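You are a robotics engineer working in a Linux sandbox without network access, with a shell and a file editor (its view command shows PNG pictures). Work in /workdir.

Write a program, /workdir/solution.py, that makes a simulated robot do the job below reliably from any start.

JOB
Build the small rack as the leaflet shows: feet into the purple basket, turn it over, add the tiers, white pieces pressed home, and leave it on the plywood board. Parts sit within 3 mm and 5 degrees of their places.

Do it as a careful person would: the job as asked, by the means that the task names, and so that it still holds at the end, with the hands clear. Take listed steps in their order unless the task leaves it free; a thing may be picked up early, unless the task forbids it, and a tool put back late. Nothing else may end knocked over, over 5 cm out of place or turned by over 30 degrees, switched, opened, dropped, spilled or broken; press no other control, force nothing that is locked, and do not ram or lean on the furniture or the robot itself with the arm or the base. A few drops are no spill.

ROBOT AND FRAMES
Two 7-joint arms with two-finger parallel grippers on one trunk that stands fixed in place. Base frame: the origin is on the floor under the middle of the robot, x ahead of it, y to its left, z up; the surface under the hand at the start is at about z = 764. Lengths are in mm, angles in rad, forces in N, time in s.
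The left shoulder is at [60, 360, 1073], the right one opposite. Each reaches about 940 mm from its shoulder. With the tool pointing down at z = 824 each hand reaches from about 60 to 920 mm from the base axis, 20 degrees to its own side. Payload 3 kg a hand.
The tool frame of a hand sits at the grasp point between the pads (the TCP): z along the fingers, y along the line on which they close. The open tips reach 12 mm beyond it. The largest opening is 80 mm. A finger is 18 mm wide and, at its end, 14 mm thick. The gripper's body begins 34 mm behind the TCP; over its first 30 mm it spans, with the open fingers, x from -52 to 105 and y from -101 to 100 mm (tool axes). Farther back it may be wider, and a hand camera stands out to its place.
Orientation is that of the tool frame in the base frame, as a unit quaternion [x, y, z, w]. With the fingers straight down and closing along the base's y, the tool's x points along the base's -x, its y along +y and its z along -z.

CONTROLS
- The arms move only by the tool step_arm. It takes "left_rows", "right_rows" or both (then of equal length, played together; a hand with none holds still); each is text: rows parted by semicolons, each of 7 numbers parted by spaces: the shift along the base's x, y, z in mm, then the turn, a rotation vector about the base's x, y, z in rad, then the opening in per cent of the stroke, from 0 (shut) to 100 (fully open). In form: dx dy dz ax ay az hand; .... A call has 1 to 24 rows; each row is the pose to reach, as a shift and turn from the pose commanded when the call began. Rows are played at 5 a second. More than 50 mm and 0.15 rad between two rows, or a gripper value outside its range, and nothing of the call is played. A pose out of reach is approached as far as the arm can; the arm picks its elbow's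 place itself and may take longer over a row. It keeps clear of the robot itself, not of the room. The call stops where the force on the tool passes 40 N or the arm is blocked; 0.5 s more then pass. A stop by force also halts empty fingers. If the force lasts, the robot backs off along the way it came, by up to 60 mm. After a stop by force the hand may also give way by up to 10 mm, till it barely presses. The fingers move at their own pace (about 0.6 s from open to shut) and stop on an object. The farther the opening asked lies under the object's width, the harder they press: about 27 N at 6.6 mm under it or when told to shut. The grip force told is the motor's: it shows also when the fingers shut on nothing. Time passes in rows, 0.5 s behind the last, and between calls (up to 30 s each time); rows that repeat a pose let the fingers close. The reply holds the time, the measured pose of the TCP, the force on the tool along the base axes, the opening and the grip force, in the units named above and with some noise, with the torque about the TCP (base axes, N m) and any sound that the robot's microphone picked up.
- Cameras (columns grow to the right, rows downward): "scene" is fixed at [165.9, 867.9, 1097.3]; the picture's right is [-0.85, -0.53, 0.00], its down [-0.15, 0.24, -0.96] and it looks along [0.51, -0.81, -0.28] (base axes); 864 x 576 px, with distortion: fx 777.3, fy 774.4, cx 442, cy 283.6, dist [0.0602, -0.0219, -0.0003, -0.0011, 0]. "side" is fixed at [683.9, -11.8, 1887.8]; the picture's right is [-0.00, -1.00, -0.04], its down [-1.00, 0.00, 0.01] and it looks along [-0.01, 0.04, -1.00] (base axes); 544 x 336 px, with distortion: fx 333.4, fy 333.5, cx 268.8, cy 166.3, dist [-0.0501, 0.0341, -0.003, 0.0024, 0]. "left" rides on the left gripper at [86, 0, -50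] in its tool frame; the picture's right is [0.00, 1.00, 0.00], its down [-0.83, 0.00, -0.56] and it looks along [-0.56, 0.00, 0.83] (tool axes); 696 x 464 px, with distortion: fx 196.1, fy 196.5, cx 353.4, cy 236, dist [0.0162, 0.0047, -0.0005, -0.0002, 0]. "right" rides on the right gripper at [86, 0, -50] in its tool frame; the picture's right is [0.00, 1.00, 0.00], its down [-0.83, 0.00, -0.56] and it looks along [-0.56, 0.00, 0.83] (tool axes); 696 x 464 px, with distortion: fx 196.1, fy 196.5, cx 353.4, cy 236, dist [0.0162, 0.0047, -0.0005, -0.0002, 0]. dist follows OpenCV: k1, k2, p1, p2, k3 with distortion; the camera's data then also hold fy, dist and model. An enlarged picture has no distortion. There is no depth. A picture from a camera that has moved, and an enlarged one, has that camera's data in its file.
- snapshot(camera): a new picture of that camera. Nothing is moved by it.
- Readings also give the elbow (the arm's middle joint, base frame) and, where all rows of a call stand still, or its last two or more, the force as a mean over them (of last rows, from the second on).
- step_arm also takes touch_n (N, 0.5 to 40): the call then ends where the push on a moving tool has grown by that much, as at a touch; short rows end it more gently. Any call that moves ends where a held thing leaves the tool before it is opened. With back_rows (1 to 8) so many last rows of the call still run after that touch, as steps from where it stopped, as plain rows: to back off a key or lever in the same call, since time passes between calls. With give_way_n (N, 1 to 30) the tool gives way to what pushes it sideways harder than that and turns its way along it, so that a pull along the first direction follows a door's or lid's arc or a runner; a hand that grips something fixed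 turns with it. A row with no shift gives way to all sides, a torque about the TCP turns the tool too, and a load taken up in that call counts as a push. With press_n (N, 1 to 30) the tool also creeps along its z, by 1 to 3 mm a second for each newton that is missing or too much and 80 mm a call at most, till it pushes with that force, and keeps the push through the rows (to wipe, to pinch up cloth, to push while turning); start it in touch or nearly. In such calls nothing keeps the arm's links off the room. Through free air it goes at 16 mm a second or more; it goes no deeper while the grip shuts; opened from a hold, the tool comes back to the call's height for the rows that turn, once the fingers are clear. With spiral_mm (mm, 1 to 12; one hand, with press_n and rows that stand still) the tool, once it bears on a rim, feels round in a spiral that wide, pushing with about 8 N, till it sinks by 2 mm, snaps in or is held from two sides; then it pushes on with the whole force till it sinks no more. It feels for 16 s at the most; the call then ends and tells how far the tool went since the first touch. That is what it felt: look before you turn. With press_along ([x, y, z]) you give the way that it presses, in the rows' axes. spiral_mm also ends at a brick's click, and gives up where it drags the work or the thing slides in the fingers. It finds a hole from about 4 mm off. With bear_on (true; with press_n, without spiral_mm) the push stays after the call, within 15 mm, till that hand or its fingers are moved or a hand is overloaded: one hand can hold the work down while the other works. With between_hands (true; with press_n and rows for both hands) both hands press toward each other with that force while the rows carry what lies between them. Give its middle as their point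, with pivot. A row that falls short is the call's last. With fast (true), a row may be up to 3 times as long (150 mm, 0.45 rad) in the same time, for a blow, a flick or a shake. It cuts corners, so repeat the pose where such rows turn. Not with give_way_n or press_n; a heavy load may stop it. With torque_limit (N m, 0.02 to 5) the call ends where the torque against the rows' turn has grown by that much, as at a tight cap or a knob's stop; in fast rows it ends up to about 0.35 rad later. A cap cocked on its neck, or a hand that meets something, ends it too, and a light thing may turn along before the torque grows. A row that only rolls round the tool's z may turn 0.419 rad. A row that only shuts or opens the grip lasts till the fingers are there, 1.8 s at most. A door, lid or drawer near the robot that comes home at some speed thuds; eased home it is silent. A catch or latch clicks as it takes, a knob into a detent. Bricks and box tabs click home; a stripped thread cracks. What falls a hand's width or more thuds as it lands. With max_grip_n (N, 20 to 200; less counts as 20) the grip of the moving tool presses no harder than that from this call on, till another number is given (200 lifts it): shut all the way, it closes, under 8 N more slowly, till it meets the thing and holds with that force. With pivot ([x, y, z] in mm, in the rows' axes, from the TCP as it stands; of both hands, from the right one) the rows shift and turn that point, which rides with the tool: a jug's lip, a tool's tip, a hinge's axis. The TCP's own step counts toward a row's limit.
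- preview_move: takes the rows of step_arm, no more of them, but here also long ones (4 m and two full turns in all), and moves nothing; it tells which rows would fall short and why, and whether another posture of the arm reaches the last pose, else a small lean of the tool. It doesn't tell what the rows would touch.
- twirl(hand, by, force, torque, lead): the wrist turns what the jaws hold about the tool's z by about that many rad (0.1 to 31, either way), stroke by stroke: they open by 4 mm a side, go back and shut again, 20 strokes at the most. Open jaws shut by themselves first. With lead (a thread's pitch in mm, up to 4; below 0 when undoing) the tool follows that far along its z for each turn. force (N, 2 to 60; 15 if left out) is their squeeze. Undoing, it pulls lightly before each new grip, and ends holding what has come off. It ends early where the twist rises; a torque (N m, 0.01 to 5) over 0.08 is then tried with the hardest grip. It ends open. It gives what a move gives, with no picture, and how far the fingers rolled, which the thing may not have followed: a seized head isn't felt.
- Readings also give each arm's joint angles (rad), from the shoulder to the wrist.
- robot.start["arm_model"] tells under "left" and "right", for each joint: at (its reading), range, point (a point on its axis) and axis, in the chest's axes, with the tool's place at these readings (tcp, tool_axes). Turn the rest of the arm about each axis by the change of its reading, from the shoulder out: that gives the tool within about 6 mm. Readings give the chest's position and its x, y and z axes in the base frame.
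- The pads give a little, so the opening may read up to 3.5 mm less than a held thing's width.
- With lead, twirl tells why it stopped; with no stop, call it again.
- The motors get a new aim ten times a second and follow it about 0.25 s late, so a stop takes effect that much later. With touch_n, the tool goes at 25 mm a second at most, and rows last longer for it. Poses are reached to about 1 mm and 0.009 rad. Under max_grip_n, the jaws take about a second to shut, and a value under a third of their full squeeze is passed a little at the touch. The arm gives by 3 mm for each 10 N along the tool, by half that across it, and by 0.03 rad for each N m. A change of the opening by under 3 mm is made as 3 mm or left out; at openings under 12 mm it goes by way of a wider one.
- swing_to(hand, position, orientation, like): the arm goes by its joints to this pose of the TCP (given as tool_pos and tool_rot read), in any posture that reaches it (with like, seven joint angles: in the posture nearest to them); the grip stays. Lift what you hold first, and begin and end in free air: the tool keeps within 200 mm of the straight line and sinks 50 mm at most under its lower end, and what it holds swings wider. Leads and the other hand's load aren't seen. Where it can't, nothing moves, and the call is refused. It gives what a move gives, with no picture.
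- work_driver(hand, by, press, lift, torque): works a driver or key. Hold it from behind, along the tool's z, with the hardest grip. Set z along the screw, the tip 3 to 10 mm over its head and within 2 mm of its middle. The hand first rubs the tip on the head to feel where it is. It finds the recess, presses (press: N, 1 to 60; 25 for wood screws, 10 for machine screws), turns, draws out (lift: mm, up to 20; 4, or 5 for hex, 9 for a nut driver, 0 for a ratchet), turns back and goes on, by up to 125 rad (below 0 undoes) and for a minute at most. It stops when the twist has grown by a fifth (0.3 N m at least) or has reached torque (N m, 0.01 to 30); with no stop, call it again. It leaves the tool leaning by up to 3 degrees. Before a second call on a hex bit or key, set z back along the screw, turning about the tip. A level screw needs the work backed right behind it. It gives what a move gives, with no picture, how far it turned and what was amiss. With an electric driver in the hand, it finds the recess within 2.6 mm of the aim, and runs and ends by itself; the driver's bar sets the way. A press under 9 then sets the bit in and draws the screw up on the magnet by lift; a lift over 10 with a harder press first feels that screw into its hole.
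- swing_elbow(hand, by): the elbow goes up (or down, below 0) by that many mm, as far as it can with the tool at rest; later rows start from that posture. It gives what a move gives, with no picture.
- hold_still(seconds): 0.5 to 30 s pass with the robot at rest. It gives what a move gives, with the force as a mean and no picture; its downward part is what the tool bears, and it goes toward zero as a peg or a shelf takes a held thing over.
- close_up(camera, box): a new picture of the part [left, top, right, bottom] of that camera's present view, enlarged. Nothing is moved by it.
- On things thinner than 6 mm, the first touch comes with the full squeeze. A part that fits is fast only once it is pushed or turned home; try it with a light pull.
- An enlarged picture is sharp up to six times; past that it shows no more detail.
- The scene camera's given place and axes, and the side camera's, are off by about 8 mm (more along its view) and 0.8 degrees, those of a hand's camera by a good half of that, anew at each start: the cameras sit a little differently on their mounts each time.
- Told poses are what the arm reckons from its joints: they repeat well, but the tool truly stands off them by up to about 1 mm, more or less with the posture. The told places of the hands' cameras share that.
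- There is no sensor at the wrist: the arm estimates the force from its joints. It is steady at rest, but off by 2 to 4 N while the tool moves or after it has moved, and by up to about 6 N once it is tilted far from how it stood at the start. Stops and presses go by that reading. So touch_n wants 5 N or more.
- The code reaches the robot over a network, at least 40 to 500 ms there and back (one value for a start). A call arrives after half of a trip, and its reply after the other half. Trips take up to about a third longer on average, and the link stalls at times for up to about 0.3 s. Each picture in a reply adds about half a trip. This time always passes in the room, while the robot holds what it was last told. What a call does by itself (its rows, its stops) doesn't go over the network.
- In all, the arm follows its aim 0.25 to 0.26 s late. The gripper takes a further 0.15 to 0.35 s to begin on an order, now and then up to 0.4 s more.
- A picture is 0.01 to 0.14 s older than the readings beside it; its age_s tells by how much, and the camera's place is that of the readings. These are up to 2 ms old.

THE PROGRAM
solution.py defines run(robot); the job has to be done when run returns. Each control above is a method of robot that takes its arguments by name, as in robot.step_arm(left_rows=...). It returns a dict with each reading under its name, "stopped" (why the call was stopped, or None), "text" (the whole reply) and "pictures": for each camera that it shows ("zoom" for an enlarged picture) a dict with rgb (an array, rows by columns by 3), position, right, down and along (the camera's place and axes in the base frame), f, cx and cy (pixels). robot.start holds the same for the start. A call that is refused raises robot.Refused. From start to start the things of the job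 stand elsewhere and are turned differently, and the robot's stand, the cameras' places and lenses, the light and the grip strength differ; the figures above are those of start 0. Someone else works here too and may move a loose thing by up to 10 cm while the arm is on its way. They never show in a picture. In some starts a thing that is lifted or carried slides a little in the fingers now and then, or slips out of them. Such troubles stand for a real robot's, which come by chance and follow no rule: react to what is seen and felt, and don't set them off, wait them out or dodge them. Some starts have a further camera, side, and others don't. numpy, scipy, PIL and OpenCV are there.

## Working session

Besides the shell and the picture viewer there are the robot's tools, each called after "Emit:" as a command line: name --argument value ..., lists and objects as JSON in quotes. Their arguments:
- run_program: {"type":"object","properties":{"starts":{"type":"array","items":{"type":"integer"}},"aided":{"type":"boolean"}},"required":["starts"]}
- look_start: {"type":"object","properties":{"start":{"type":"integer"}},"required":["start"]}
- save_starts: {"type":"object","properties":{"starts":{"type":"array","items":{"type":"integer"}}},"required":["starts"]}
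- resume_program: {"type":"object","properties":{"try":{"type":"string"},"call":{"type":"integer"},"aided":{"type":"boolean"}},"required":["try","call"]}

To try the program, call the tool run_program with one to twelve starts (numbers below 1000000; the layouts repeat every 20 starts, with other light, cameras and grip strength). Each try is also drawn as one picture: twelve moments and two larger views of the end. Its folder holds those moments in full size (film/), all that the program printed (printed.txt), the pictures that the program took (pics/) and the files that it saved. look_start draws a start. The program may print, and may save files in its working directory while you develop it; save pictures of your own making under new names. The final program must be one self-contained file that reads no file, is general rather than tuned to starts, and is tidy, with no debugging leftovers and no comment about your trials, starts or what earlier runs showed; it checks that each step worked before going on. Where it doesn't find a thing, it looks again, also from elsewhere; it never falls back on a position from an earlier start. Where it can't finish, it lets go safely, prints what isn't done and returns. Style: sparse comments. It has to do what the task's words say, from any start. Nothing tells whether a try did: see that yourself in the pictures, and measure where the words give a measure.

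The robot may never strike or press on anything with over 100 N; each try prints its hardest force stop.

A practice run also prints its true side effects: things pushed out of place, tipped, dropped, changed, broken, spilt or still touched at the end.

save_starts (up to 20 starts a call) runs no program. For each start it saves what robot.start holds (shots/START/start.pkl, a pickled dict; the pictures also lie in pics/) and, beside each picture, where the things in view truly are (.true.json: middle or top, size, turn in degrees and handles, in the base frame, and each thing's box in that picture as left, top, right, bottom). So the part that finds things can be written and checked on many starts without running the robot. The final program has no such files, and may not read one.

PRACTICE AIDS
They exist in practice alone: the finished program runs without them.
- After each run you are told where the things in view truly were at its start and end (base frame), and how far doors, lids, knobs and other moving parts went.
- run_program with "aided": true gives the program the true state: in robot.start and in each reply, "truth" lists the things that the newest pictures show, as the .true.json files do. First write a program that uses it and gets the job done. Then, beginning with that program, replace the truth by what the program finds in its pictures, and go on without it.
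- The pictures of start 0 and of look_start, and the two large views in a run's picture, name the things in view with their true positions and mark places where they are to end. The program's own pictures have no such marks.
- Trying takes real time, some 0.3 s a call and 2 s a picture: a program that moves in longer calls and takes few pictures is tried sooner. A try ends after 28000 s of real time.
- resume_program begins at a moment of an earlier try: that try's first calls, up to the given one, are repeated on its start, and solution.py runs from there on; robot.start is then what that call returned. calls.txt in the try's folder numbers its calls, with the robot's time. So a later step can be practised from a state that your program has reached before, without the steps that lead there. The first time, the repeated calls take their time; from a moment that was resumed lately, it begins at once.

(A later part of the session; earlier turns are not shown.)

```bash
cd /workdir/dev; cat d_arms.py e_room.py dbg.py dry.py mock.py
```

```text
# ---------------------------------------------------------------- arms and cameras

HANDS = ("left", "right")
SIDE = {"left": 1, "right": -1}
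OTHER = {"left": "right", "right": "left"}
UPPER_ARM, FOREARM, WRIST_OFFSET, TOOL_LENGTH, REACH = 326.0, 393.0, 88.0, 207.0, 703.0
SHORT = "fell short"


class Trouble(Exception):
    pass


class Arms:
    def __init__(self, robot):
        self.robot = robot
        self.now = dict(robot.start)
        self.aim = self.tools()
        self.opening = {hand: self.gap(hand) for hand in HANDS}
        self.gripping = set()
        self.heard = ""
        chest = np.array(self.now["chest position"])
        self.shoulder = {hand: chest + robot.start["arm_model"][hand]["point"][0] for hand in HANDS}
        self.lenses = {name: Lens(picture, self.tool(name) if name in HANDS else None)
                       for name, picture in robot.start["pictures"].items()}

    def tool(self, hand):
        return pose(self.now[hand + "_tool_pos"], Rotation.from_quat(self.now[hand + "_tool_rot"]).as_matrix())

    def tools(self):
        return {hand: self.tool(hand) for hand in HANDS}

    def gap(self, hand):
        return self.now[hand + "_finger_gap"]

    def force(self, hand):
        return np.array(self.now[hand + "_contact_force"])

    def wrist(self, hand, T):
        hub = T[:3, 3] - TOOL_LENGTH * T[:3, 2]
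        back = self.shoulder[hand] - hub
        return hub + WRIST_OFFSET * unit(back - (back @ T[:3, 2]) * T[:3, 2])

    def stretch(self, hand, T):
        return np.linalg.norm(self.wrist(hand, T) - self.shoulder[hand])

    def forearm(self, hand, T):
        """Where wrist and elbow are for this tool pose, with the elbow up."""
        wrist = self.wrist(hand, T)
        span = min(np.linalg.norm(self.shoulder[hand] - wrist), UPPER_ARM + FOREARM - 1)
        along = unit(self.shoulder[hand] - wrist)
        ahead = (span ** 2 + FOREARM ** 2 - UPPER_ARM ** 2) / (2 * span)
        return wrist, wrist + ahead * along + np.sqrt(max(FOREARM ** 2 - ahead ** 2, 0)) * unit(EZ - along[2] * along)

    def wrist_angles(self, hand, T):
        """Rough roll, bend and twist of the wrist at this tool pose, in degrees."""
        wrist, elbow = self.forearm(hand, T)
        away = wrist - self.shoulder[hand]
        pitch = min(np.degrees(np.arcsin(np.clip((elbow[2] - wrist[2]) / FOREARM, -1, 1))) + 12, 50)
        R = turn("y", -90 - pitch) @ turn("z", -np.degrees(np.arctan2(away[1], away[0]))) @ T
        return np.degrees([np.arctan2(R[1, 2], R[0, 2]), np.arccos(np.clip(R[2, 2], -1, 1)),
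                           -SIDE[hand] * np.arctan2(R[2, 1], -R[2, 0])])

    def strain(self, hand, T):
        """How awkward this tool pose is for the arm; infinite where it can't be taken."""
        stretch, (roll, bend, twisted) = self.stretch(hand, T), self.wrist_angles(hand, T)
        if not (230 < stretch < REACH and abs(roll) < 130 and bend < 150 and -165 < twisted < 105):
            return np.inf
        return (stretch / 20 + max(0.0, stretch - 660) ** 2 / 50 + max(0.0, 340 - stretch) ** 2 / 400
                + (twisted / 30) ** 2 + (roll / 45) ** 2 + max(0.0, 25 - bend) / 2)

    def note(self, reply):
        self.now.update({key: value for key, value in reply.items() if key != "pictures"})
        self.heard += " ".join(line for line in reply["text"].split("\n") if line.startswith("heard"))
        return reply

    def row(self, hand, T):
        offset = np.r_[T[:3, 3] - self.aim[hand][:3, 3], rotvec(T @ inv(self.aim[hand]))]
        return "%.2f %.2f %.2f %.5f %.5f %.5f %.1f" % (*offset, np.clip(self.opening[hand] / 0.8, 0, 100))

    def play(self, hand, *path, step=45.0, swing=8.0, rest=1, pushing=False, **options):
        """Moves the hand along the path; returns why the move was stopped, or None."""
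        rows = subdivide(self.aim[hand], list(path), step, swing) + [path[-1]] * rest
        size = int(np.ceil(len(rows) / np.ceil(len(rows) / 21)))
        for k in range(0, len(rows), size):
            text = ";".join(self.row(hand, T) for T in rows[k:k + size])
            stopped = self.note(self.robot.step_arm(**{hand + "_rows": text}, **options))["stopped"]
            self.aim[hand] = rows[k:k + size][-1]
            TRACE(self, hand)
            if not (stopped or pushing or np.less(apart(self.aim[hand], self.tool(hand)), (4, 2)).all()):
                stopped = "the %s arm %s" % (hand, SHORT)
            if stopped:
                self.aim[hand] = self.tool(hand)
            self.check_grips()
            if stopped:
                return stopped
        return None

    def move(self, hand, *path, **options):
        stopped = self.play(hand, *path, **options)
        if stopped:
            raise Trouble(stopped)

    def check_grips(self):
        for hand in HANDS:
            if hand in self.gripping and self.gap(hand) < 1.5:
                self.gripping.remove(hand)
                raise Trouble("the %s hand holds nothing" % hand)

    def pause(self):
        """Waits for things to settle, and notes which hands still hold something."""
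        self.note(self.robot.hold_still(seconds=1.5))
        self.aim = self.tools()
        self.gripping = {hand for hand in self.gripping if self.gap(hand) > 1.5}

    def jaws(self, hand, opening):
        self.gripping.discard(hand)
        self.opening[hand] = opening
        self.play(hand, self.aim[hand], pushing=True, rest=2)

    def grip(self, hand):
        self.jaws(hand, 0)
        self.gripping.add(hand)
        self.check_grips()

    def raise_elbow(self, hand):
        self.note(self.robot.swing_elbow(hand=hand, by=200))
        self.aim[hand] = self.tool(hand)

    def view_of(self, camera, picture):
        return View(picture, self.lenses[camera], self.tools(), {hand: self.gap(hand) for hand in HANDS})

    def snapshot(self, camera):
        return self.view_of(camera, self.robot.snapshot(camera=camera)["pictures"][camera])

    def close_up(self, hand, points, most=4.0):
        """An enlarged picture that takes in these points, as far as the hand's camera sees them."""
        lens = self.lenses[hand]
        uv = np.clip(pixels(lens.picture, apply(inv(self.tool(hand) @ lens.mount @ lens.fix), points)), 0, lens.size)
        part = 1.15 * ((uv.max(0) - uv.min(0)) / lens.size).max()
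        if part > 0.9:
            return self.snapshot(hand)
        half = lens.size / 2 * max(part, 1 / most)
        middle = np.clip((uv.max(0) + uv.min(0)) / 2, half, lens.size - half)
        frame = [round(float(v), 1) for v in np.r_[middle - half, middle + half]]
        return self.view_of(hand, self.robot.close_up(camera=hand, box=frame)["pictures"]["zoom"])

    def viewpoint(self, hand, target, distance, facing):
        """Tool pose of this attitude whose camera looks straight at the target."""
        camera = facing @ self.lenses[hand].mount
        return pose(np.asarray(target) - distance * camera[:3, 2] - camera[:3, 3]) @ facing


# ---------------------------------------------------------------- keeping clear

HEADROOM = 20.0
HOUSING = [((-32, 32), (-102, 102), (-110, -34)), ((-56, -32), (-20, 20), (-85, -46)),
           ((74, 113), (-20, 20), (-84, -49)), ((32, 74), (-6, 6), (-98, -70)), ((-50, 50), (-50, 50), (-270, -110))]
HOUSING_POINTS = np.vstack([lattice(*spans, pitch=22) for spans in HOUSING])
ARM_GIRTH = 65 * unit(lattice(*[(-1, 1)] * 3, pitch=1))


def finger_boxes(opening):
    return [((-half, half), sorted((j * opening / 2, j * (opening / 2 + thick))), zs)
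            for j in (-1, 1) for half, thick, zs in ((9, 14, (-10, 12)), (10, 21, (-22, -10)), (11, 28, (-34, -22)))]


def hand_points(opening):
    return np.vstack([HOUSING_POINTS] + [lattice(*spans, pitch=10) for spans in finger_boxes(opening)])


def in_the_way(points, opening, finger_margin, housing_margin):
    """Whether the hand meets any of these points, given in its frame, as it comes in along its fingers."""
    x, y, z = points[(points[:, 2] < 12 + finger_margin) & (np.abs(points[:, :2]).max(1) < 125)].T
    for boxes, margin in ((finger_boxes(opening), finger_margin), (HOUSING, housing_margin)):
        for xs, ys, zs in boxes:
            if ((x > xs[0] - margin) & (x < xs[1] + margin) & (y > ys[0] - margin) & (y < ys[1] + margin)
                    & (z < zs[1] + margin)).any():
                return True
    return False


def roof(need):
    """The lowest concave curve over these values, and the indices of its corners."""
    hull = [0]
    for k in range(1, len(need)):
        while len(hull) > 1 and ((need[hull[-1]] - need[hull[-2]]) * (k - hull[-2])
                                 <= (need[k] - need[hull[-2]]) * (hull[-1] - hull[-2])):
            hull.pop()
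        hull.append(k)
    return np.interp(np.arange(len(need)), hull, need[hull]), hull


class Relief:
    """Heights of what stands on the table."""

    chart = Chart((600, 0), (600, 1100), 4.0)

    def __init__(self, ground, bodies, margin):
        heights = np.zeros(self.chart.shape, np.float32)
        for hull in sorted((h for body in bodies for h in body.hulls()), key=lambda h: h[:, 2].max()):
            self.chart.fill(heights, hull, float(hull[:, 2].max()))
        size = 2 * int(np.ceil(margin / self.chart.cell)) + 1
        self.heights = cv2.dilate(np.maximum(heights, np.float32(ground)),
                                  cv2.getStructuringElement(cv2.MORPH_ELLIPSE, (size, size)))

    def clearance(self, points):
        cells = np.clip(np.round(self.chart.cells(points)), 0, np.subtract(self.chart.shape[::-1], 1)).astype(int)
        return (points[:, 2] - self.heights[cells[:, 1], cells[:, 0]]).min()

    @classmethod
    def ground(cls, board, pieces=()):
        """The board with the pieces' stands; it rises behind and beside the board, where other things may be."""
        outside, stands = np.ones(cls.chart.shape, np.uint8), np.zeros(cls.chart.shape, np.float32)
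        framed = np.add(BOARD, 30)
        cls.chart.fill(outside, np.vstack([box(*framed, board), box(*framed, shift(x=-800) @ board)]), 0)
        for piece in pieces:
            cls.chart.fill(stands, box(142, 44, piece.T), piece.T[2, 3])
        slope = np.minimum(1.4 * cls.chart.cell * cv2.distanceTransform(outside, cv2.DIST_L2, 3), 280)
        return np.maximum(board[2, 3] + slope, cv2.morphologyEx(stands, cv2.MORPH_CLOSE, np.ones((9, 9), np.uint8)))


def route(start, goal, clearance):
    """Waypoints that go up, over whatever lies between, and straight down to the goal."""
    poses = [start] + subdivide(start, [goal], 12.0, 4.0)
    lift, corners = roof(np.array([max(0.0, HEADROOM - clearance(T)) for T in poses]))
    path = [shift(z=lift[k]) @ poses[k] for k in corners]
    return path[0 if lift[0] else 1:] + ([goal] if lift[-1] else [])


def overlay(view,bodies,others=(),scale=1.5):
    im=cv2.resize(view.picture['rgb'][...,::-1],None,fx=scale,fy=scale,interpolation=cv2.INTER_CUBIC)
    for b in bodies:
        pts,n,cs=view.visible_edges(b,list(bodies)+list(others))
        if len(pts)==0: continue
        uv=view.project(apply(b.world(view.tools),pts)); pl,st=view.contrast(uv,n,3)
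        ok=((np.abs(pl)<1.3)&(st>0.15)).any(1)&view.coloured(uv,cs)
        for a,g in zip(uv,ok): cv2.circle(im,tuple(int(v) for v in ((a+.5)*scale-.5)*16),int(13*scale),(0,255,0) if g else (0,0,255),-1,cv2.LINE_AA,4)
    return im
def show(T):
    e=Rotation.from_matrix(T[:3,:3]).as_euler('ZYX',degrees=True)
    return '[%.1f %.1f %.1f | %.1f %.1f %.1f]'%(*T[:3,3],*e)
import pickle,time,os,warnings
warnings.filterwarnings('ignore',message='Gimbal')
NV=[0]; T00=time.time(); LOGF=[]; KEPT={}; BUILDER=[]; LAST=[None]
def LOG(*a):
    if not LOGF: LOGF.append(open('log.txt','w',buffering=1))
    print(*[round(float(x),2) if isinstance(x,(float,np.floating)) else x for x in a],file=LOGF[0])
_note=Arms.note
def note(s,r):
    LAST[0]=r; return _note(s,r)
Arms.note=note
def TRACE(a,h):
    r=LAST[0]
    extra=[l for l in r['text'].split('\n') if l and not l.startswith(('left_','right_','chest','t:','left joints','right joints'))]
    e=a.tool(h)[:3,3]-a.aim[h][:3,3]; an=np.degrees(rotvec(a.tool(h)@inv(a.aim[h])))
    LOG('      #%d t%.0f %s p%s e%s a%s F%s gap%.1f st%.0f w%s q%s'%(a.robot._n-1,r['t'],h[0],np.round(r[h+'_tool_pos']),e.round(1),an.round(1),np.round(r[h+'_contact_force']),r[h+'_finger_gap'],a.stretch(h,a.tool(h)),a.wrist_angles(h,a.tool(h)).round(),np.round(np.degrees(r[h+'_joint angles']))),'EXTRA %s'%extra if extra else '')
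_view_of=Arms.view_of
def view_of(s,cam,pic):
    v=_view_of(s,cam,pic)
    NV[0]+=1; v.name='v%03d_%s'%(NV[0],cam)
    things=[(b.name,b.T,b.hand,[([k for k in SHAPES if SHAPES[k] is q][0],p) for q,p in b.members],b.lost) for b in BUILDER[0].things] if BUILDER else []
    pickle.dump(dict(picture=v.picture,tools=v.tools,gaps={h:s.gap(h) for h in HANDS},cam=cam,fix=v.lens.fix,gains=v.lens.gains,things=things,board=BUILDER[0].board if BUILDER else None,truth=(LAST[0] or {}).get('truth')),open(v.name+'.pkl','wb'))
    return v
Arms.view_of=view_of
def DRAW(v,bodies,others=(),tag=''):
    cv2.imwrite(v.name+'_'+tag+'.jpg',overlay(v,bodies,others,1.25))
def STATE(b): BUILDER[:]=[b]
np.set_printoptions(suppress=True,linewidth=200)
# kinematic dry run: perception is replaced by the true layout
exec(open('/workdir/dev/load.py').read())
exec(open('/workdir/dev/mock.py').read().split("os.makedirs")[0])
os.makedirs('/workdir/tmp/mock',exist_ok=True); os.chdir('/workdir/tmp/mock')
def DRAW(*a): pass
def locate(*a,**k): return 1.0
def fit(v,b,*a,**k): return np.ones((len(b),len(v),2))*100
WORST=[0]; PICKS=[]
_play=Arms.play
def play(s,h,*p,**k):
    WORST[0]=max(WORST[0],max(s.stretch(h,T) for T in subdivide(s.aim[h],list(p),20,5)))
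    s.robot.now[h+'_finger_gap']=max(5,s.opening[h])
    return _play(s,h,*p,**k)
Arms.play=play
Arms.close_up=lambda s,c,p: type('V',(),dict(name=''))()
_pick=Builder.pick
def pick(s,t,w):
    PICKS.append('%s%s%+d/%d'%(w.hand[0].upper(),t.name[:2],t.T[1,3]-s.board[1,3],lean(t.T@w.grip.T@DOWN))); _pick(s,t,w)
Builder.pick=pick
_ho=Builder.hand_over
def ho(s,t,g,W):
    a=t.hand; b=OTHER[a]; V=W@t.T@g.T
    PICKS.append('<HO %s z%s w%s | z%s w%s>'%(W[:3,3].round(),W[:3,2].round(1),s.arms.wrist_angles(a,W).round(),V[:3,2].round(1),s.arms.wrist_angles(b,V).round())); _ho(s,t,g,W)
Builder.hand_over=ho
def survey(s):
    s.board=shift(*BOARDS[n],772)@turn('z',90); s.things=true_bodies(n)
    s.ground=Relief.ground(s.board,s.things[3:])
Builder.survey=survey
if __name__=='__main__':
  for n in map(int,sys.argv[1:]):
    WORST[0]=0; PICKS.clear(); b=Builder(Robot(n)); t=time.time()
    b.build(); b.wind_up()
    print(n,BOARDS[n],b.report()[:17],'site',(b.rack.T[:2,3]-BOARDS[n]).round(),'worst %.0f'%WORST[0],' '.join(PICKS),'t%.0f'%(time.time()-t))
import pickle,sys,runpy,numpy as np,os
from scipy.spatial.transform import Rotation as Ro
class Robot:
    class Refused(Exception): pass
    def __init__(s,n):
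        s.start=pickle.load(open('/workdir/shots/%d/start.pkl'%n,'rb')); s.now={k:v for k,v in s.start.items() if k!='pictures'}; s._n=0
    def rep(s): s._n+=1; return dict(s.now,text='',stopped=None,pictures={})
    def step_arm(s,**k):
        for h in ('left','right'):
            if h+'_rows' in k:
                r=np.array([[float(x) for x in q.split()] for q in k[h+'_rows'].split(';')]); assert len(r)<=24
                s.now[h+'_tool_pos']=list(np.array(s.now[h+'_tool_pos'])+r[-1,:3]); s.now[h+'_tool_rot']=list((Ro.from_rotvec(r[-1,3:6])*Ro.from_quat(s.now[h+'_tool_rot'])).as_quat())
        return s.rep()
    def swing_elbow(s,**k): return s.rep()
    def hold_still(s,**k): return s.rep()
    def snapshot(s,camera): return dict(s.rep(),pictures={camera:s.start['pictures'][camera]})
    def close_up(s,camera,box): return dict(s.rep(),pictures={'zoom':s.start['pictures'][camera]})
os.makedirs('/workdir/tmp/mock',exist_ok=True); os.chdir('/workdir/tmp/mock')
runpy.run_path('/workdir/solution.py')['run'](Robot(int(sys.argv[1])))
```

```bash
cd /workdir/dev; cat f_bench.py
```

```text
# ---------------------------------------------------------------- knowing where things are

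TABLE = 764.0
BOARD_THICKNESS, STAND_HEIGHT = 8.0, 12.0
PIECES = {"foot": 2, "side": 4, "handle": 2}
STANDING, ON_BOARD, RESTING = (4, 3, 1.5, 1, 0.5, 2), (4, 4, 1, 0.3, 0.3, 2), (5, 5, 6, 1, 1, 2)
GRIPPED = (4, 1.5, 4, 5, 5, 2)
# Views as yaw and tilt of the tool; for calibration also its roll, the distance and a shift sideways.
SEARCH_VIEWS, JOINT_VIEWS = [(-60, -5), (0, -25), (0, 8), (60, -5)], [(-50, 5), (50, 5)]
CALIBRATION_VIEWS = [(0, -10, 0, 330, 0), (0, -5, 0, 200, 0), (0, 12, 0, 250, -90), (55, -5, 0, 230, 0),
                     (15, -25, 20, 230, 0), (-15, -25, -20, 230, 0), (-55, -5, 0, 230, 0), (0, 0, 0, 240, 110)]


def align_lens(lens, views, sightings):
    """Sets the lens's mount so that the poses found in single views agree; returns the common pose."""
    marks = lattice((-90, 90), (-60, 60), (-40, 0), pitch=180)
    seen = [apply(inv(view.T) @ T, marks) for view, T in zip(views, sightings)]

    def misses(v):
        world = apply(sightings[0] @ twist(v[:6]), marks)
        errors = [apply(view.told @ twist(v[6:]), points) - world for view, points in zip(views, seen)]
        return np.r_[np.ravel(errors), v[6:] / np.r_[4, 4, 4, 0.008, 0.008, 0.008]]

    v = least_squares(misses, np.zeros(12), loss="soft_l1", x_scale=np.tile([1, 1, 1, 0.005, 0.005, 0.005], 2)).x
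    lens.fix = twist(v[6:])
    return sightings[0] @ twist(v[:6])


class Bench:
    """What stands on the board, and how the hands get about and look at it."""

    def __init__(self, robot):
        self.arms = Arms(robot)
        self.board, self.level, self.ground = None, TABLE + BOARD_THICKNESS, TABLE + 200
        self.things = []
        self.rng = np.random.default_rng(0)

    def named(self, name):
        return [thing for thing in self.things if thing.name == name]

    def besides(self, *things):
        return [thing for thing in self.things if thing not in things and not thing.lost]

    def load(self, hand):
        return next((thing for thing in self.things if thing.hand == hand), None)

    def nearest_hand(self, point):
        free = [hand for hand in HANDS if not self.load(hand)]
        return min(free, key=lambda hand: np.linalg.norm(self.arms.shoulder[hand] - point))

    def relief(self, margin, *skipped):
        return Relief(self.ground, [thing for thing in self.besides(*skipped) if not thing.hand], margin)

    def airspace(self):
        """The relief to travel over: wider and higher while something may lie anywhere."""
        loose = [thing for thing in self.things if not thing.hand]
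        if not any(thing.lost for thing in loose):
            return Relief(self.ground, loose, 16)
        relief = Relief(self.ground, loose, 90)
        relief.heights += 80
        return relief

    def clearance(self, hand, relief, points=None):
        """Function that tells how high the arm and its load pass over the relief at a tool pose."""
        if points is None:
            points, load = hand_points(max(self.arms.gap(hand), self.arms.opening[hand])), self.load(hand)
            if load:
                points = np.vstack([points, apply(load.T, lattice(*load.bounds().T))])

        def height(T):
            forearm = np.linspace(*self.arms.forearm(hand, T), 8)[:, None] + ARM_GIRTH
            return relief.clearance(np.vstack([apply(T, points), forearm.reshape(-1, 3)]))
        return height

    def travel(self, hand, goal):
        arms, clearance, stops = self.arms, self.clearance(hand, self.airspace()), [goal]
        if any(arms.strain(hand, T) == np.inf for T in subdivide(arms.aim[hand], [goal], 80, 20)[:-1]):
            unwound = pose((arms.aim[hand] + goal)[:3, 3] / 2) @ DOWN
            stops.insert(0, shift(z=max(0.0, HEADROOM - clearance(unwound))) @ unwound)
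            LOG("  unwound", hand)
        for stop in stops:
            stopped = arms.play(hand, *route(arms.aim[hand], stop, clearance))
            if stopped and SHORT in stopped:
                LOG("  short", hand)
                arms.raise_elbow(hand)
                stopped = arms.play(hand, *route(arms.aim[hand], stop, clearance))
            if stopped:
                raise Trouble(stopped)

    def parking(self, hand):
        middle = 0 if self.board is None else self.board[1, 3]
        return shift(380, 0.5 * middle + SIDE[hand] * 450, self.level + 400) @ DOWN

    def parked(self, hand):
        return apart(self.arms.aim[hand], self.parking(hand))[0] < 15

    def park(self, hand):
        if not self.parked(hand):
            self.travel(hand, self.parking(hand))
            self.arms.raise_elbow(hand)

    def peer(self, hand, target, distance, facing, aside=0.0):
        """Takes the hand's camera as near to this view of the target as reach and room allow."""
        T = self.arms.viewpoint(hand, target, distance, facing) @ shift(y=aside)
        clearance = self.clearance(hand, self.airspace())
        back = -(facing @ self.arms.lenses[hand].mount)[:3, 2]
        for _ in range(80):
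            if clearance(T) < HEADROOM:
                T = pose(8 * (back + EZ)) @ T
            elif self.arms.stretch(hand, T) > REACH - 30:
                T = shift(*15 * unit(self.arms.shoulder[hand][:2] - T[:2, 3])) @ T
            else:
                break
        self.travel(hand, T)

    def look(self, hand, *bodies):
        return self.arms.close_up(hand, np.vstack([body.corners(self.arms.tools()) for body in bodies]))

    def scan(self, points, distance, facings):
        """Pictures of these points from several sides."""
        middle, views = (points.min(0) + points.max(0)) / 2, []
        hand = self.nearest_hand(middle)
        self.park(OTHER[hand])
        self.arms.opening[hand] = 80
        for yaw, tilt in facings:
            self.peer(hand, middle + 0.1 * distance * EZ, distance, attitude(yaw + self.rng.uniform(-8, 8), tilt))
            views.append(self.arms.close_up(hand, points))
        return views

    def rests(self):
        return [shift(z=self.level + TUB), shift(z=self.level) @ turn("x", 180)]

    def overview(self):
        """Finds the board, and the baskets roughly; the hands look from elsewhere while that fails."""
        arms = self.arms
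        views = {name: arms.view_of(name, picture) for name, picture in arms.robot.start["pictures"].items()}
        for spot in ((600, 200), (500, 400), (700, 150), (450, 170), None):
            own = [views[hand] for hand in HANDS]
            for purple, _ in find_basket(list(views.values()), "purple", (600, 0), (400, 800), self.rests())[:1]:
                board, clearness = find_board(own, purple[:3, 3], self.level)
                guesses = [find_basket(own, colour, board[:3, 3], (330, 580), self.rests()) for colour in COLOURS]
                LOG("overview", show(board), clearness, [[round(float(q[1]), 2) for q in g] for g in guesses])
                if clearness > 0.5 and all(found and found[0][1] > 0.58 for found in guesses):
                    self.things = [Body(colour, found[0][0]) for colour, found in zip(COLOURS, guesses)]
                    self.board, self.ground = board, np.maximum(Relief.ground(board), self.level + 100)
                    return
            if spot is None:
                raise Trouble("the board with its three baskets was not found")
            for hand in HANDS:
                self.peer(hand, (spot[0], SIDE[hand] * spot[1], TABLE), 400, attitude(tilt=-10))
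            views = {name: arms.snapshot(name) for name in views}

    def spot_basket(self, views, basket, near, reach):
        """The match and pose of a basket that rests on the board near this point, upright or not."""
        trials = [(0.0, basket.T)]
        for rest in self.rests():
            for T, _ in find_basket(views, basket.name, near, reach, [rest])[:1]:
                trial = Body(basket.name, T, basket.members)
                offsets = grid(x=(8, 2), y=(8, 2), z=(8, 4), rz=(4, 2))
                trials.append((locate(views, trial, [], offsets, RESTING, 1.5), trial.T))
        LOG("spot", basket.name, [(round(float(s), 2), show(T)) for s, T in trials[1:]])
        return max(trials, key=first)

    def calibrate(self, hand):
        """Measures how the hand's camera sits on its mount from views of a basket; returns the board's height."""
        lens, views, sightings = self.arms.lenses[hand], [], []
        basket = min(self.things, key=lambda thing: np.linalg.norm(thing.T[:2, 3] - self.arms.shoulder[hand][:2]))
        for yaw, tilt, roll, distance, aside in CALIBRATION_VIEWS * 3:
            self.peer(hand, basket.corners().mean(0), distance, attitude(yaw, tilt, roll), aside)
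            view, trial = self.look(hand, basket), Body(basket.name, basket.T)
            share = locate([view], trial, [], grid(x=(12, 2), y=(12, 2), z=(9, 3), rz=(3, 1.5)), RESTING, 1.5)
            LOG("calibrate", hand, show(trial.T), share)
            if share < 0.65:
                views, sightings = [], []
                basket.T = self.spot_basket([self.arms.snapshot(hand)], basket, basket.middle(), 150)[1]
                continue
            views.append(view)
            sightings.append(trial.T)
            basket.T = sightings[0]
            if len(views) == len(CALIBRATION_VIEWS):
                basket.T = levelled(align_lens(lens, views, sightings))
                share = match(fit(views, [basket], [(5, 5, 5, 0.05, 0.05, 2)], [], [lens], (2.5, 1.5, 1, 1)))
                LOG("calibrated", hand, show(basket.T), share, (untwist(lens.fix) * np.r_[1, 1, 1, 1e3, 1e3, 1e3]).round(1))
                if share > 0.68:
                    return basket.corners()[:, 2].min()
                views, sightings = [], []
        raise Trouble("the %s camera could not be set right" % hand)

    def sweep(self, hand, yaw):
        """Pictures of this hand's half of the board."""
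        spots = apply(self.board, [(x, 0, 0) for x in (-380, -240, -100, 100, 240, 380)])
        part, views = lattice((-170, 170), (-170, 170), (0, 100), pitch=400), []
        for spot in sorted(spots, key=lambda spot: -SIDE[hand] * spot[1])[:3]:
            self.peer(hand, spot, 330, attitude(yaw, -15))
            views.append(self.arms.close_up(hand, apply(pose(spot, self.board[:3, :3]), part)))
        return views

    def spot_pieces(self, views):
        """Finds the white pieces that stand in the stands."""
        self.things, guesses = [thing for thing in self.things if thing.name in COLOURS], []
        for T in find_standing(views, self.board, self.level + STAND_HEIGHT):
            trials, offsets = [Body(kind, T) for kind in POST], grid(x=(30, 2), y=(1.5, 1.5), rz=(3, 1.5))
            shares = [locate(views, trial, self.things, offsets, STANDING, 1.5, 2) for trial in trials]
            LOG("piece", show(T), np.round(shares, 2))
            if max(shares) > 0.55:
                guesses.append(trials[np.argmax(shares)])
        shares = {piece: match(fit(views, [piece], [STANDING], self.things + guesses)) for piece in guesses}
        LOG("pieces", [(piece.name, round(float(share), 2)) for piece, share in shares.items()])
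        for piece in sorted(guesses, key=shares.get, reverse=True):
            if shares[piece] > 0.65 and len(self.named(piece.name)) < PIECES[piece.name]:
                self.things.append(piece)

    def survey(self):
        self.overview()
        views, levels = [], []
        for hand in HANDS:
            self.park(OTHER[hand])
            levels.append(self.calibrate(hand))
            views += self.sweep(hand, 0)
        self.level = self.board[2, 3] = np.mean(levels)
        for yaw in (25, -25, 10, None):
            for basket in self.things[:3]:
                share, basket.T = self.spot_basket(views, basket, basket.middle(), 150)
                basket.lost = share < 0.6
            self.spot_pieces(views)
            if all(len(self.named(kind)) == count for kind, count in PIECES.items()):
                break
            if yaw is None:
                raise Trouble("not all white pieces were found")
            views = []
            for hand in HANDS:
                self.park(OTHER[hand])
                views += self.sweep(hand, yaw)
        self.board = find_board(views, self.board[:3, 3], self.level)[0]
        self.ground = Relief.ground(self.board, self.things[3:])
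        LOG("board", show(self.board))

    def confirm(self, view, thing):
        """Refines the pose of a thing that should be where it was last seen."""
        before, spread = thing.T, FREE if thing.fallen else STANDING if thing.name in POST else ON_BOARD
        offsets = scatter(3000, 2.5, 2.5) if thing.fallen else grid(x=(8, 1.3), y=(8, 1.3), rz=(4, 1.3))
        share = locate([view], thing, self.things, offsets, spread)
        LOG("confirm", thing.name, show(thing.T), share, view.name)
        DRAW(view, [thing], self.things, thing.name)
        if share < 0.6:
            thing.T, thing.lost = before, True
            raise Trouble("the %s part is not where it was" % thing.name)

    def confirm_held(self, view, thing):
        """Measures how the thing sits in the fingers."""
        members = [(shape, thing.T @ place) for shape, place in thing.members]

        def tried(start, offsets, blur, count):
            trial = Body(thing.name, start, members)
            trial.hand = thing.hand
            return locate([view], trial, self.besides(thing), offsets, GRIPPED, blur, count), trial.T

        fine = grid(x=(4, 1.3), y=(1.5, 1.5), z=(4, 2), rx=(8, 1.6), ry=(4, 2))
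        trials = [tried(np.eye(4), fine, 1.2, 3)]
        if trials[0][0] < 0.8:
            coarse = grid(x=(10, 2), z=(16, 2), rx=(6, 6), ry=(15, 2.5))
            trials += [tried(shift(x=x) @ turn("y", angle), coarse, 2.0, 1)
                       for x in range(-60, 61, 20) for angle in (-25, 0, 25)]
            trials += [tried(T, fine, 1.2, 3) for _, T in sorted(trials[1:], key=first)[-2:]]
        share, slide = max(trials, key=lambda trial: trial[0] + 0.03 * (trial is trials[0]))
        LOG("held", thing.name, show(slide), np.round([t[0] for t in trials[:1]] + sorted(t[0] for t in trials[1:])[-3:], 2), view.name)
        if share < 0.62:
            thing.lost = True
            raise Trouble("the %s part was not made out in the hand" % thing.name)
        thing.T = slide @ thing.T
        DRAW(view, [thing], self.things, "held")

    def sight(self, thing, near, distance, reach):
        """The match and pose of the thing in new pictures of the space around this point."""
        spans = (-reach, reach), (-reach, reach), (self.level, 2 * near[2] - self.level)
        views = self.scan(lattice(*spans, pitch=500) + near * [1, 1, 0], distance, SEARCH_VIEWS)
        trials = [self.spot_basket(views, thing, near, reach) if thing.name in COLOURS else (0.0, thing.T)]
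        if trials[0][0] < 0.8:
            trials.append(find_anyhow(views, thing, self.besides(thing), self.board, near, reach))
        share, T = max(trials, key=first)
        LOG("sight", thing.name, show(T), share, views[0].name)
        DRAW(views[2], [Body(thing.name, T, thing.members)], self.besides(thing), "sight")
        return share, T

    def refind(self, thing):
        """Looks for a lost thing around its last place, and then all over the board."""
        last = np.r_[thing.middle()[:2], self.level + 40]
        spots = apply(self.board, [(x, 0, 40) for x in (-300, 0, 300)])
        for near in [last] + sorted(spots, key=lambda spot: np.linalg.norm(spot - last)):
            share, T = self.sight(thing, near, 330, 210)
            if share > 0.35:
                share, T = self.sight(thing, apply(T, thing.bounds().mean(0)), 210, 100)
            if share > 0.62:
                thing.lost, thing.fallen = False, thing.name in POST or not is_level(T, 3)
                thing.T = T if thing.fallen else levelled(T)
                return
        raise Trouble("the %s part was not found again" % thing.name)
```

```bash
cd /workdir/dev; cat g_handle.py
```

```text
# ---------------------------------------------------------------- taking, passing on and putting down

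STANCE = BOSS + POST["foot"]
HANDOVER, LEAST_GAP = 200.0, 18.0
Way = namedtuple("Way", "cost hand grip opening")


def possible(option):
    return option[0] < np.inf


def cheapest(options, default=None):
    return min(filter(possible, options), key=first, default=default)


@cache
def hand_tree(opening):
    return cKDTree(hand_points(opening))


def hands_apart(giving, taking):
    """The least gap between two hands at these grips on one thing, and as either of them backs off."""
    between, gap = inv(giving.T) @ taking.T, 60.0
    tree, points = hand_tree(giving.width + 16), hand_tree(taking.width + 24).data
    for T in (between, between @ shift(z=-50), shift(z=50) @ between):
        if gap > LEAST_GAP:
            gap = min(gap, tree.query(apply(T, points), distance_upper_bound=gap)[0].min())
    return gap


class Handler(Bench):
    def __init__(self, robot):
        super().__init__(robot)
        self.attempt, self.failed = [], []

    def effort(self, hand, T, rise=0.0, clearance=None):
        """How awkward this tool pose is, with room to rise from it; infinite where it can't be taken."""
        strain = max(self.arms.strain(hand, shift(z=z) @ T) for z in {0.0, rise})
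        failures = sum(hand == other and np.less(apart(T, F), (12, 20)).all() for other, F in self.failed)
        if strain == np.inf or failures > 1 or (clearance and clearance(T) < 3):
            return np.inf
        return strain + 30 * failures

    def placing(self, thing, target):
        """Function that tells the effort of bringing the thing to the target by a grip, and which way round."""
        relief = self.relief(6, thing)

        def best(hand, grip):
            clearance, turns = self.clearance(hand, relief, HOUSING_POINTS), (np.eye(4), HALF_TURN) * grip.seats
            return cheapest([(self.effort(hand, target @ T @ grip.T, 50, clearance), T) for T in turns], (np.inf, None))
        return best

    def ways_to_take(self, thing):
        """Each way in which a hand can get at the thing from above."""
        own, ground, relief = thing.cloud(), Relief(self.ground, [], 0), self.relief(6)
        near = np.vstack([body.cloud() for body in self.besides(thing)] + [np.zeros((0, 3))])
        near = near[np.linalg.norm(near[:, :2] - thing.middle()[:2], axis=1) < 300]
        ways = []
        for grip in thing.grips():
            T = thing.T @ grip.T
            if lean(T @ DOWN) > 50:
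                continue
            around, itself = apply(inv(T), near), apply(inv(T), own)
            for spare in (24, 16, 9) if not in_the_way(around, grip.width, 0, 2.5) else ():
                opening = min(grip.width + spare, 80)
                if not (in_the_way(around, opening, spare / 8, 2.5) or in_the_way(itself, opening, 1, 3)
                        or ground.clearance(apply(T, hand_points(opening))) < 1.5):
                    for hand in HANDS:
                        effort = self.effort(hand, T, 110, self.clearance(hand, relief, -TOOL_LENGTH * EZ + ARM_GIRTH))
                        ways.append(Way(grip.cost + effort + 24 - spare + 0.2 * lean(T @ DOWN), hand, grip, opening))
                    break
        return list(filter(possible, ways))

    def meeting_pose(self, giver, between, load):
        """The effort and the giver's tool pose at which the hands best meet with this relative pose."""
        taker, relief = OTHER[giver], self.relief(16)
        hubs = apply(between, -TOOL_LENGTH * EZ) + TOOL_LENGTH * EZ
        facing = pose(R=Rotation.align_vectors(-SIDE[giver] * EY, unit(hubs))[0].as_matrix())
        stops = [(giver, np.eye(4)), (taker, between), (taker, between @ shift(z=-130)), (giver, shift(z=-90))]

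        def effort(W):
            total = 0.0
            for hand, T in stops:
                total += self.effort(hand, W @ T) / 2 if total < np.inf else 0
            return total + 0.1 * W[2, 3] + 0.3 * np.linalg.norm(W[:2, :3] @ load.mean(0))

        def lifted(W):
            heights = [self.clearance(hand, relief, hand_points(60))(W @ T) for hand, T in stops]
            return shift(z=max(0.0, HEADROOM + 10 - min(heights + [relief.clearance(apply(W, load))]))) @ W

        turns = [turn("z", yaw) @ turn("x", pitch) @ turn("y", roll) @ facing
                 for yaw, pitch, roll in product((0, -20, 20), (0, -20, 20), range(0, 360, 30))]
        spots = [shift(self.board[0, 3] - back, self.board[1, 3] - aside, self.level + 260)
                 for back in (50, 130) for aside in (0, 100, 200)]
        turns.sort(key=lambda T: effort(shift(520, 50, self.level + 300) @ T))
        poses = [lifted(spot @ T) for spot in spots for T in turns[:6]]
        return cheapest([(effort(W), W) for W in poses], (np.inf, None))

    def handover(self, thing, ways, target):
        """The best of these ways to hold the thing for passing it on: effort, way, taker's grip, giver's pose."""
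        placing, cloud = self.placing(thing, target), apply(inv(thing.T), thing.cloud())
        grips = [grip for grip in thing.grips()
                 if not in_the_way(apply(inv(grip.T), cloud), min(grip.width + 24, 80), 1, 3)]
        final = {hand: [(grip.cost + placing(hand, grip)[0], grip) for grip in grips] for hand in HANDS}
        final = {hand: sorted(filter(possible, final[hand]), key=first) for hand in HANDS}

        def onward(hand):
            """Grips from which the other hand can take the thing in its turn."""
            lasts = final[OTHER[hand]][::3]
            return [(grip.cost + HANDOVER, grip) for grip in grips
                    if grip.width < 30 and any(hands_apart(grip, last) > 2 * LEAST_GAP for _, last in lasts)]

        for takers in (final.get, onward):
            takes, options = {hand: takers(OTHER[hand]) for hand in {way.hand for way in ways}}, []
            pairs = [(way.cost + cost, way, grip) for way in ways for cost, grip in takes[way.hand]]
            pairs = [(cost + 3 * max(0.0, 40 - gap), way, grip) for cost, way, grip in sorted(pairs, key=first)[:3000]
                     if (gap := hands_apart(way.grip, grip)) > LEAST_GAP]
            for cost, way, grip in sorted(pairs, key=first)[:16]:
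                back = inv(way.grip.T)
                effort, W = self.meeting_pose(way.hand, back @ grip.T, apply(back, lattice(*thing.bounds().T)))
                options.append((cost + effort, way, grip, W))
            if cheapest(options):
                return cheapest(options)
        return None

    def best_way(self, thing, target):
        ways, placing = self.ways_to_take(thing), self.placing(thing, target)
        option = (cheapest((way.cost + placing(way.hand, way.grip)[0], way) for way in ways)
                  or self.handover(thing, ways, target) or cheapest((way.cost, way) for way in ways))
        if not option:
            raise Trouble("no hand can get at the %s part" % thing.name)
        return option[1]

    def close_in(self, hand, T):
        """Brings the open fingers round a thing, stopping at a touch, and shuts them."""
        self.arms.move(hand, T @ shift(z=-24), rest=0)
        stopped = self.arms.play(hand, T, step=6, touch_n=10)
        if stopped and apart(T, self.arms.tool(hand))[0] > 4:
            raise Trouble(stopped)
        self.arms.grip(hand)
        LOG("gap", self.arms.gap(hand))

    def pick(self, thing, way):
        arms, hand, grip = self.arms, way.hand, way.grip
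        LOG("PICK", hand, thing.name, show(thing.T @ grip.T @ DOWN), show(grip.T), grip[1:], way.opening, way.cost, arms.now["t"])
        self.attempt = [(hand, thing.T @ grip.T)]
        self.park(OTHER[hand])
        arms.opening[hand] = way.opening
        clearance = self.clearance(hand, self.relief(4))
        back = next((back for back in (42, 80, 120) if clearance(thing.T @ grip.T @ shift(z=-back)) > 0), 160)
        self.travel(hand, thing.T @ grip.T @ shift(z=-back))
        if back > 42:
            arms.move(hand, thing.T @ grip.T @ shift(z=-42), step=15)
        self.confirm(self.look(hand, thing), thing)
        self.close_in(hand, thing.T @ grip.T)
        thing.T, thing.hand, thing.grip = inv(arms.tool(hand)) @ thing.T, hand, grip
        arms.move(hand, shift(z=16) @ arms.aim[hand], step=6)
        if thing.fallen or not grip.seats:
            arms.move(hand, shift(z=40) @ arms.aim[hand], step=15)
            self.confirm_held(self.look(hand, thing), thing)
        thing.fallen = thing.jammed = False

    def hand_over(self, thing, grip, meeting):
        arms, giver, taker = self.arms, thing.hand, OTHER[thing.hand]
        LOG("HAND OVER", giver, thing.name, show(meeting), show(meeting @ thing.T @ grip.T), show(grip.T), arms.now["t"])
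        self.attempt = [(giver, meeting), (taker, meeting @ thing.T @ grip.T)]
        self.park(taker)
        self.travel(giver, meeting)
        arms.opening[taker] = grip.width + 24
        self.travel(taker, thing.world(arms.tools()) @ grip.T @ shift(z=-130))
        self.confirm_held(self.look(taker, thing), thing)
        arms.move(taker, thing.world(arms.tools()) @ grip.T @ shift(z=-40), step=25)
        self.confirm_held(self.look(taker, thing), thing)
        self.close_in(taker, thing.world(arms.tools()) @ grip.T)
        opening = thing.grip.width + 16
        thing.T, thing.hand, thing.grip = inv(arms.tool(taker)) @ thing.world(arms.tools()), taker, grip
        arms.jaws(giver, opening)
        arms.move(giver, arms.aim[giver] @ shift(z=-90), step=25)
        self.park(giver)

    def let_go(self, thing):
        arms, hand = self.arms, thing.hand
        thing.T, thing.hand = arms.tool(hand) @ thing.T, None
        arms.jaws(hand, thing.grip.width + 13)
        arms.move(hand, arms.aim[hand] @ shift(z=-42), step=15)

    def room(self, thing):
        """Function that tells how wide the free band of board is around the thing at a pose."""
        chart, outline = Relief.chart, lattice(*thing.bounds().T[:2], (0, 0))
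        free = chart.fill(np.zeros(chart.shape, np.uint8), box(*BOARD, self.board), 1)
        free[self.relief(8, thing).heights > self.level + 4] = 0
        band = chart.cell * cv2.distanceTransform(free, cv2.DIST_L2, 3)
        return lambda T: sample(band, chart.cells(apply(T, outline))[None]).min()

    def free_spot(self, thing, hands):
        """A roomy place on the board, handy for these hands, as the thing's pose there."""
        room, others = self.room(thing), np.array([body.T[:2, 3] for body in self.besides(thing)] + [(0, 0)])

        def cost(T):
            stretch = max(self.arms.stretch(hand, pose(T[:3, 3] + 350 * EZ) @ DOWN) for hand in hands)
            return stretch - 20 * min(room(T), 22) - 1.5 * min(np.linalg.norm(others - T[:2, 3], axis=1).min(), 230)
        spots = lattice(*[(60 - size / 2, size / 2 - 60) for size in BOARD], (0, 0), pitch=10)
        return min((pose(spot) @ turn("z", 90) for spot in apply(self.board, spots)), key=cost)

    def set_down(self, thing, rest):
        """Lowers the held thing to this pose till it bears on the board, and lets go."""
        arms, hand = self.arms, thing.hand
        self.attempt = [(hand, rest @ inv(thing.T))]
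        self.travel(hand, shift(z=50) @ rest @ inv(thing.T))
        if not thing.lost:
            self.confirm_held(self.look(hand, thing), thing)
            arms.move(hand, shift(z=8) @ rest @ inv(thing.T), step=20)
        stopped = arms.play(hand, shift(z=-6) @ rest @ inv(thing.T), step=2, touch_n=5)
        LOG("set down", stopped, show(arms.tool(hand) @ thing.T))
        if stopped and SHORT in stopped:
            raise Trouble(stopped)
        self.let_go(thing)
        thing.T = rest

    def set_aside(self, thing):
        """Lays the held thing on a free spot, as low as it can lie in this grip."""
        hand, spot, options = thing.hand, self.free_spot(thing, [thing.hand]), []
        clearance = self.clearance(hand, self.relief(6), HOUSING_POINTS)
        self.park(OTHER[hand])
        for angles in product((0, -90, 90), range(-40, 41, 10), range(-20, 21, 10)):
            T = attitude(*angles)
            corners, middle = thing.corners({hand: T}), thing.middle({hand: T})
            T = shift(*spot[:2, 3] - middle[:2], self.level - corners[:, 2].min()) @ T
            options.append((self.effort(hand, T, 50, clearance) + 3 * (middle[2] - corners[:, 2].min()), T))
        option = cheapest(options)
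        if not option:
            raise Trouble("there is no place to put the %s part" % thing.name)
        LOG("SET ASIDE", thing.name, show(option[1] @ thing.T))
        self.set_down(thing, option[1] @ thing.T)
        thing.lost = True

    def recover(self):
        """Takes stock after a trouble: notes what has left the hands, and draws the empty ones back."""
        arms = self.arms
        self.failed += self.attempt
        arms.pause()
        for hand in HANDS:
            thing = self.load(hand)
            if thing and hand not in arms.gripping:
                thing.T, thing.hand, thing.lost = arms.tool(hand) @ thing.T, None, True
                LOG("DROPPED", thing.name, show(thing.T), arms.heard)
        for hand in HANDS:
            if not self.load(hand) and not self.parked(hand):
                arms.jaws(hand, max(arms.opening[hand], arms.gap(hand) + 12 * (hand in arms.gripping)))
                arms.play(hand, arms.aim[hand] @ shift(z=-45), step=15)
```

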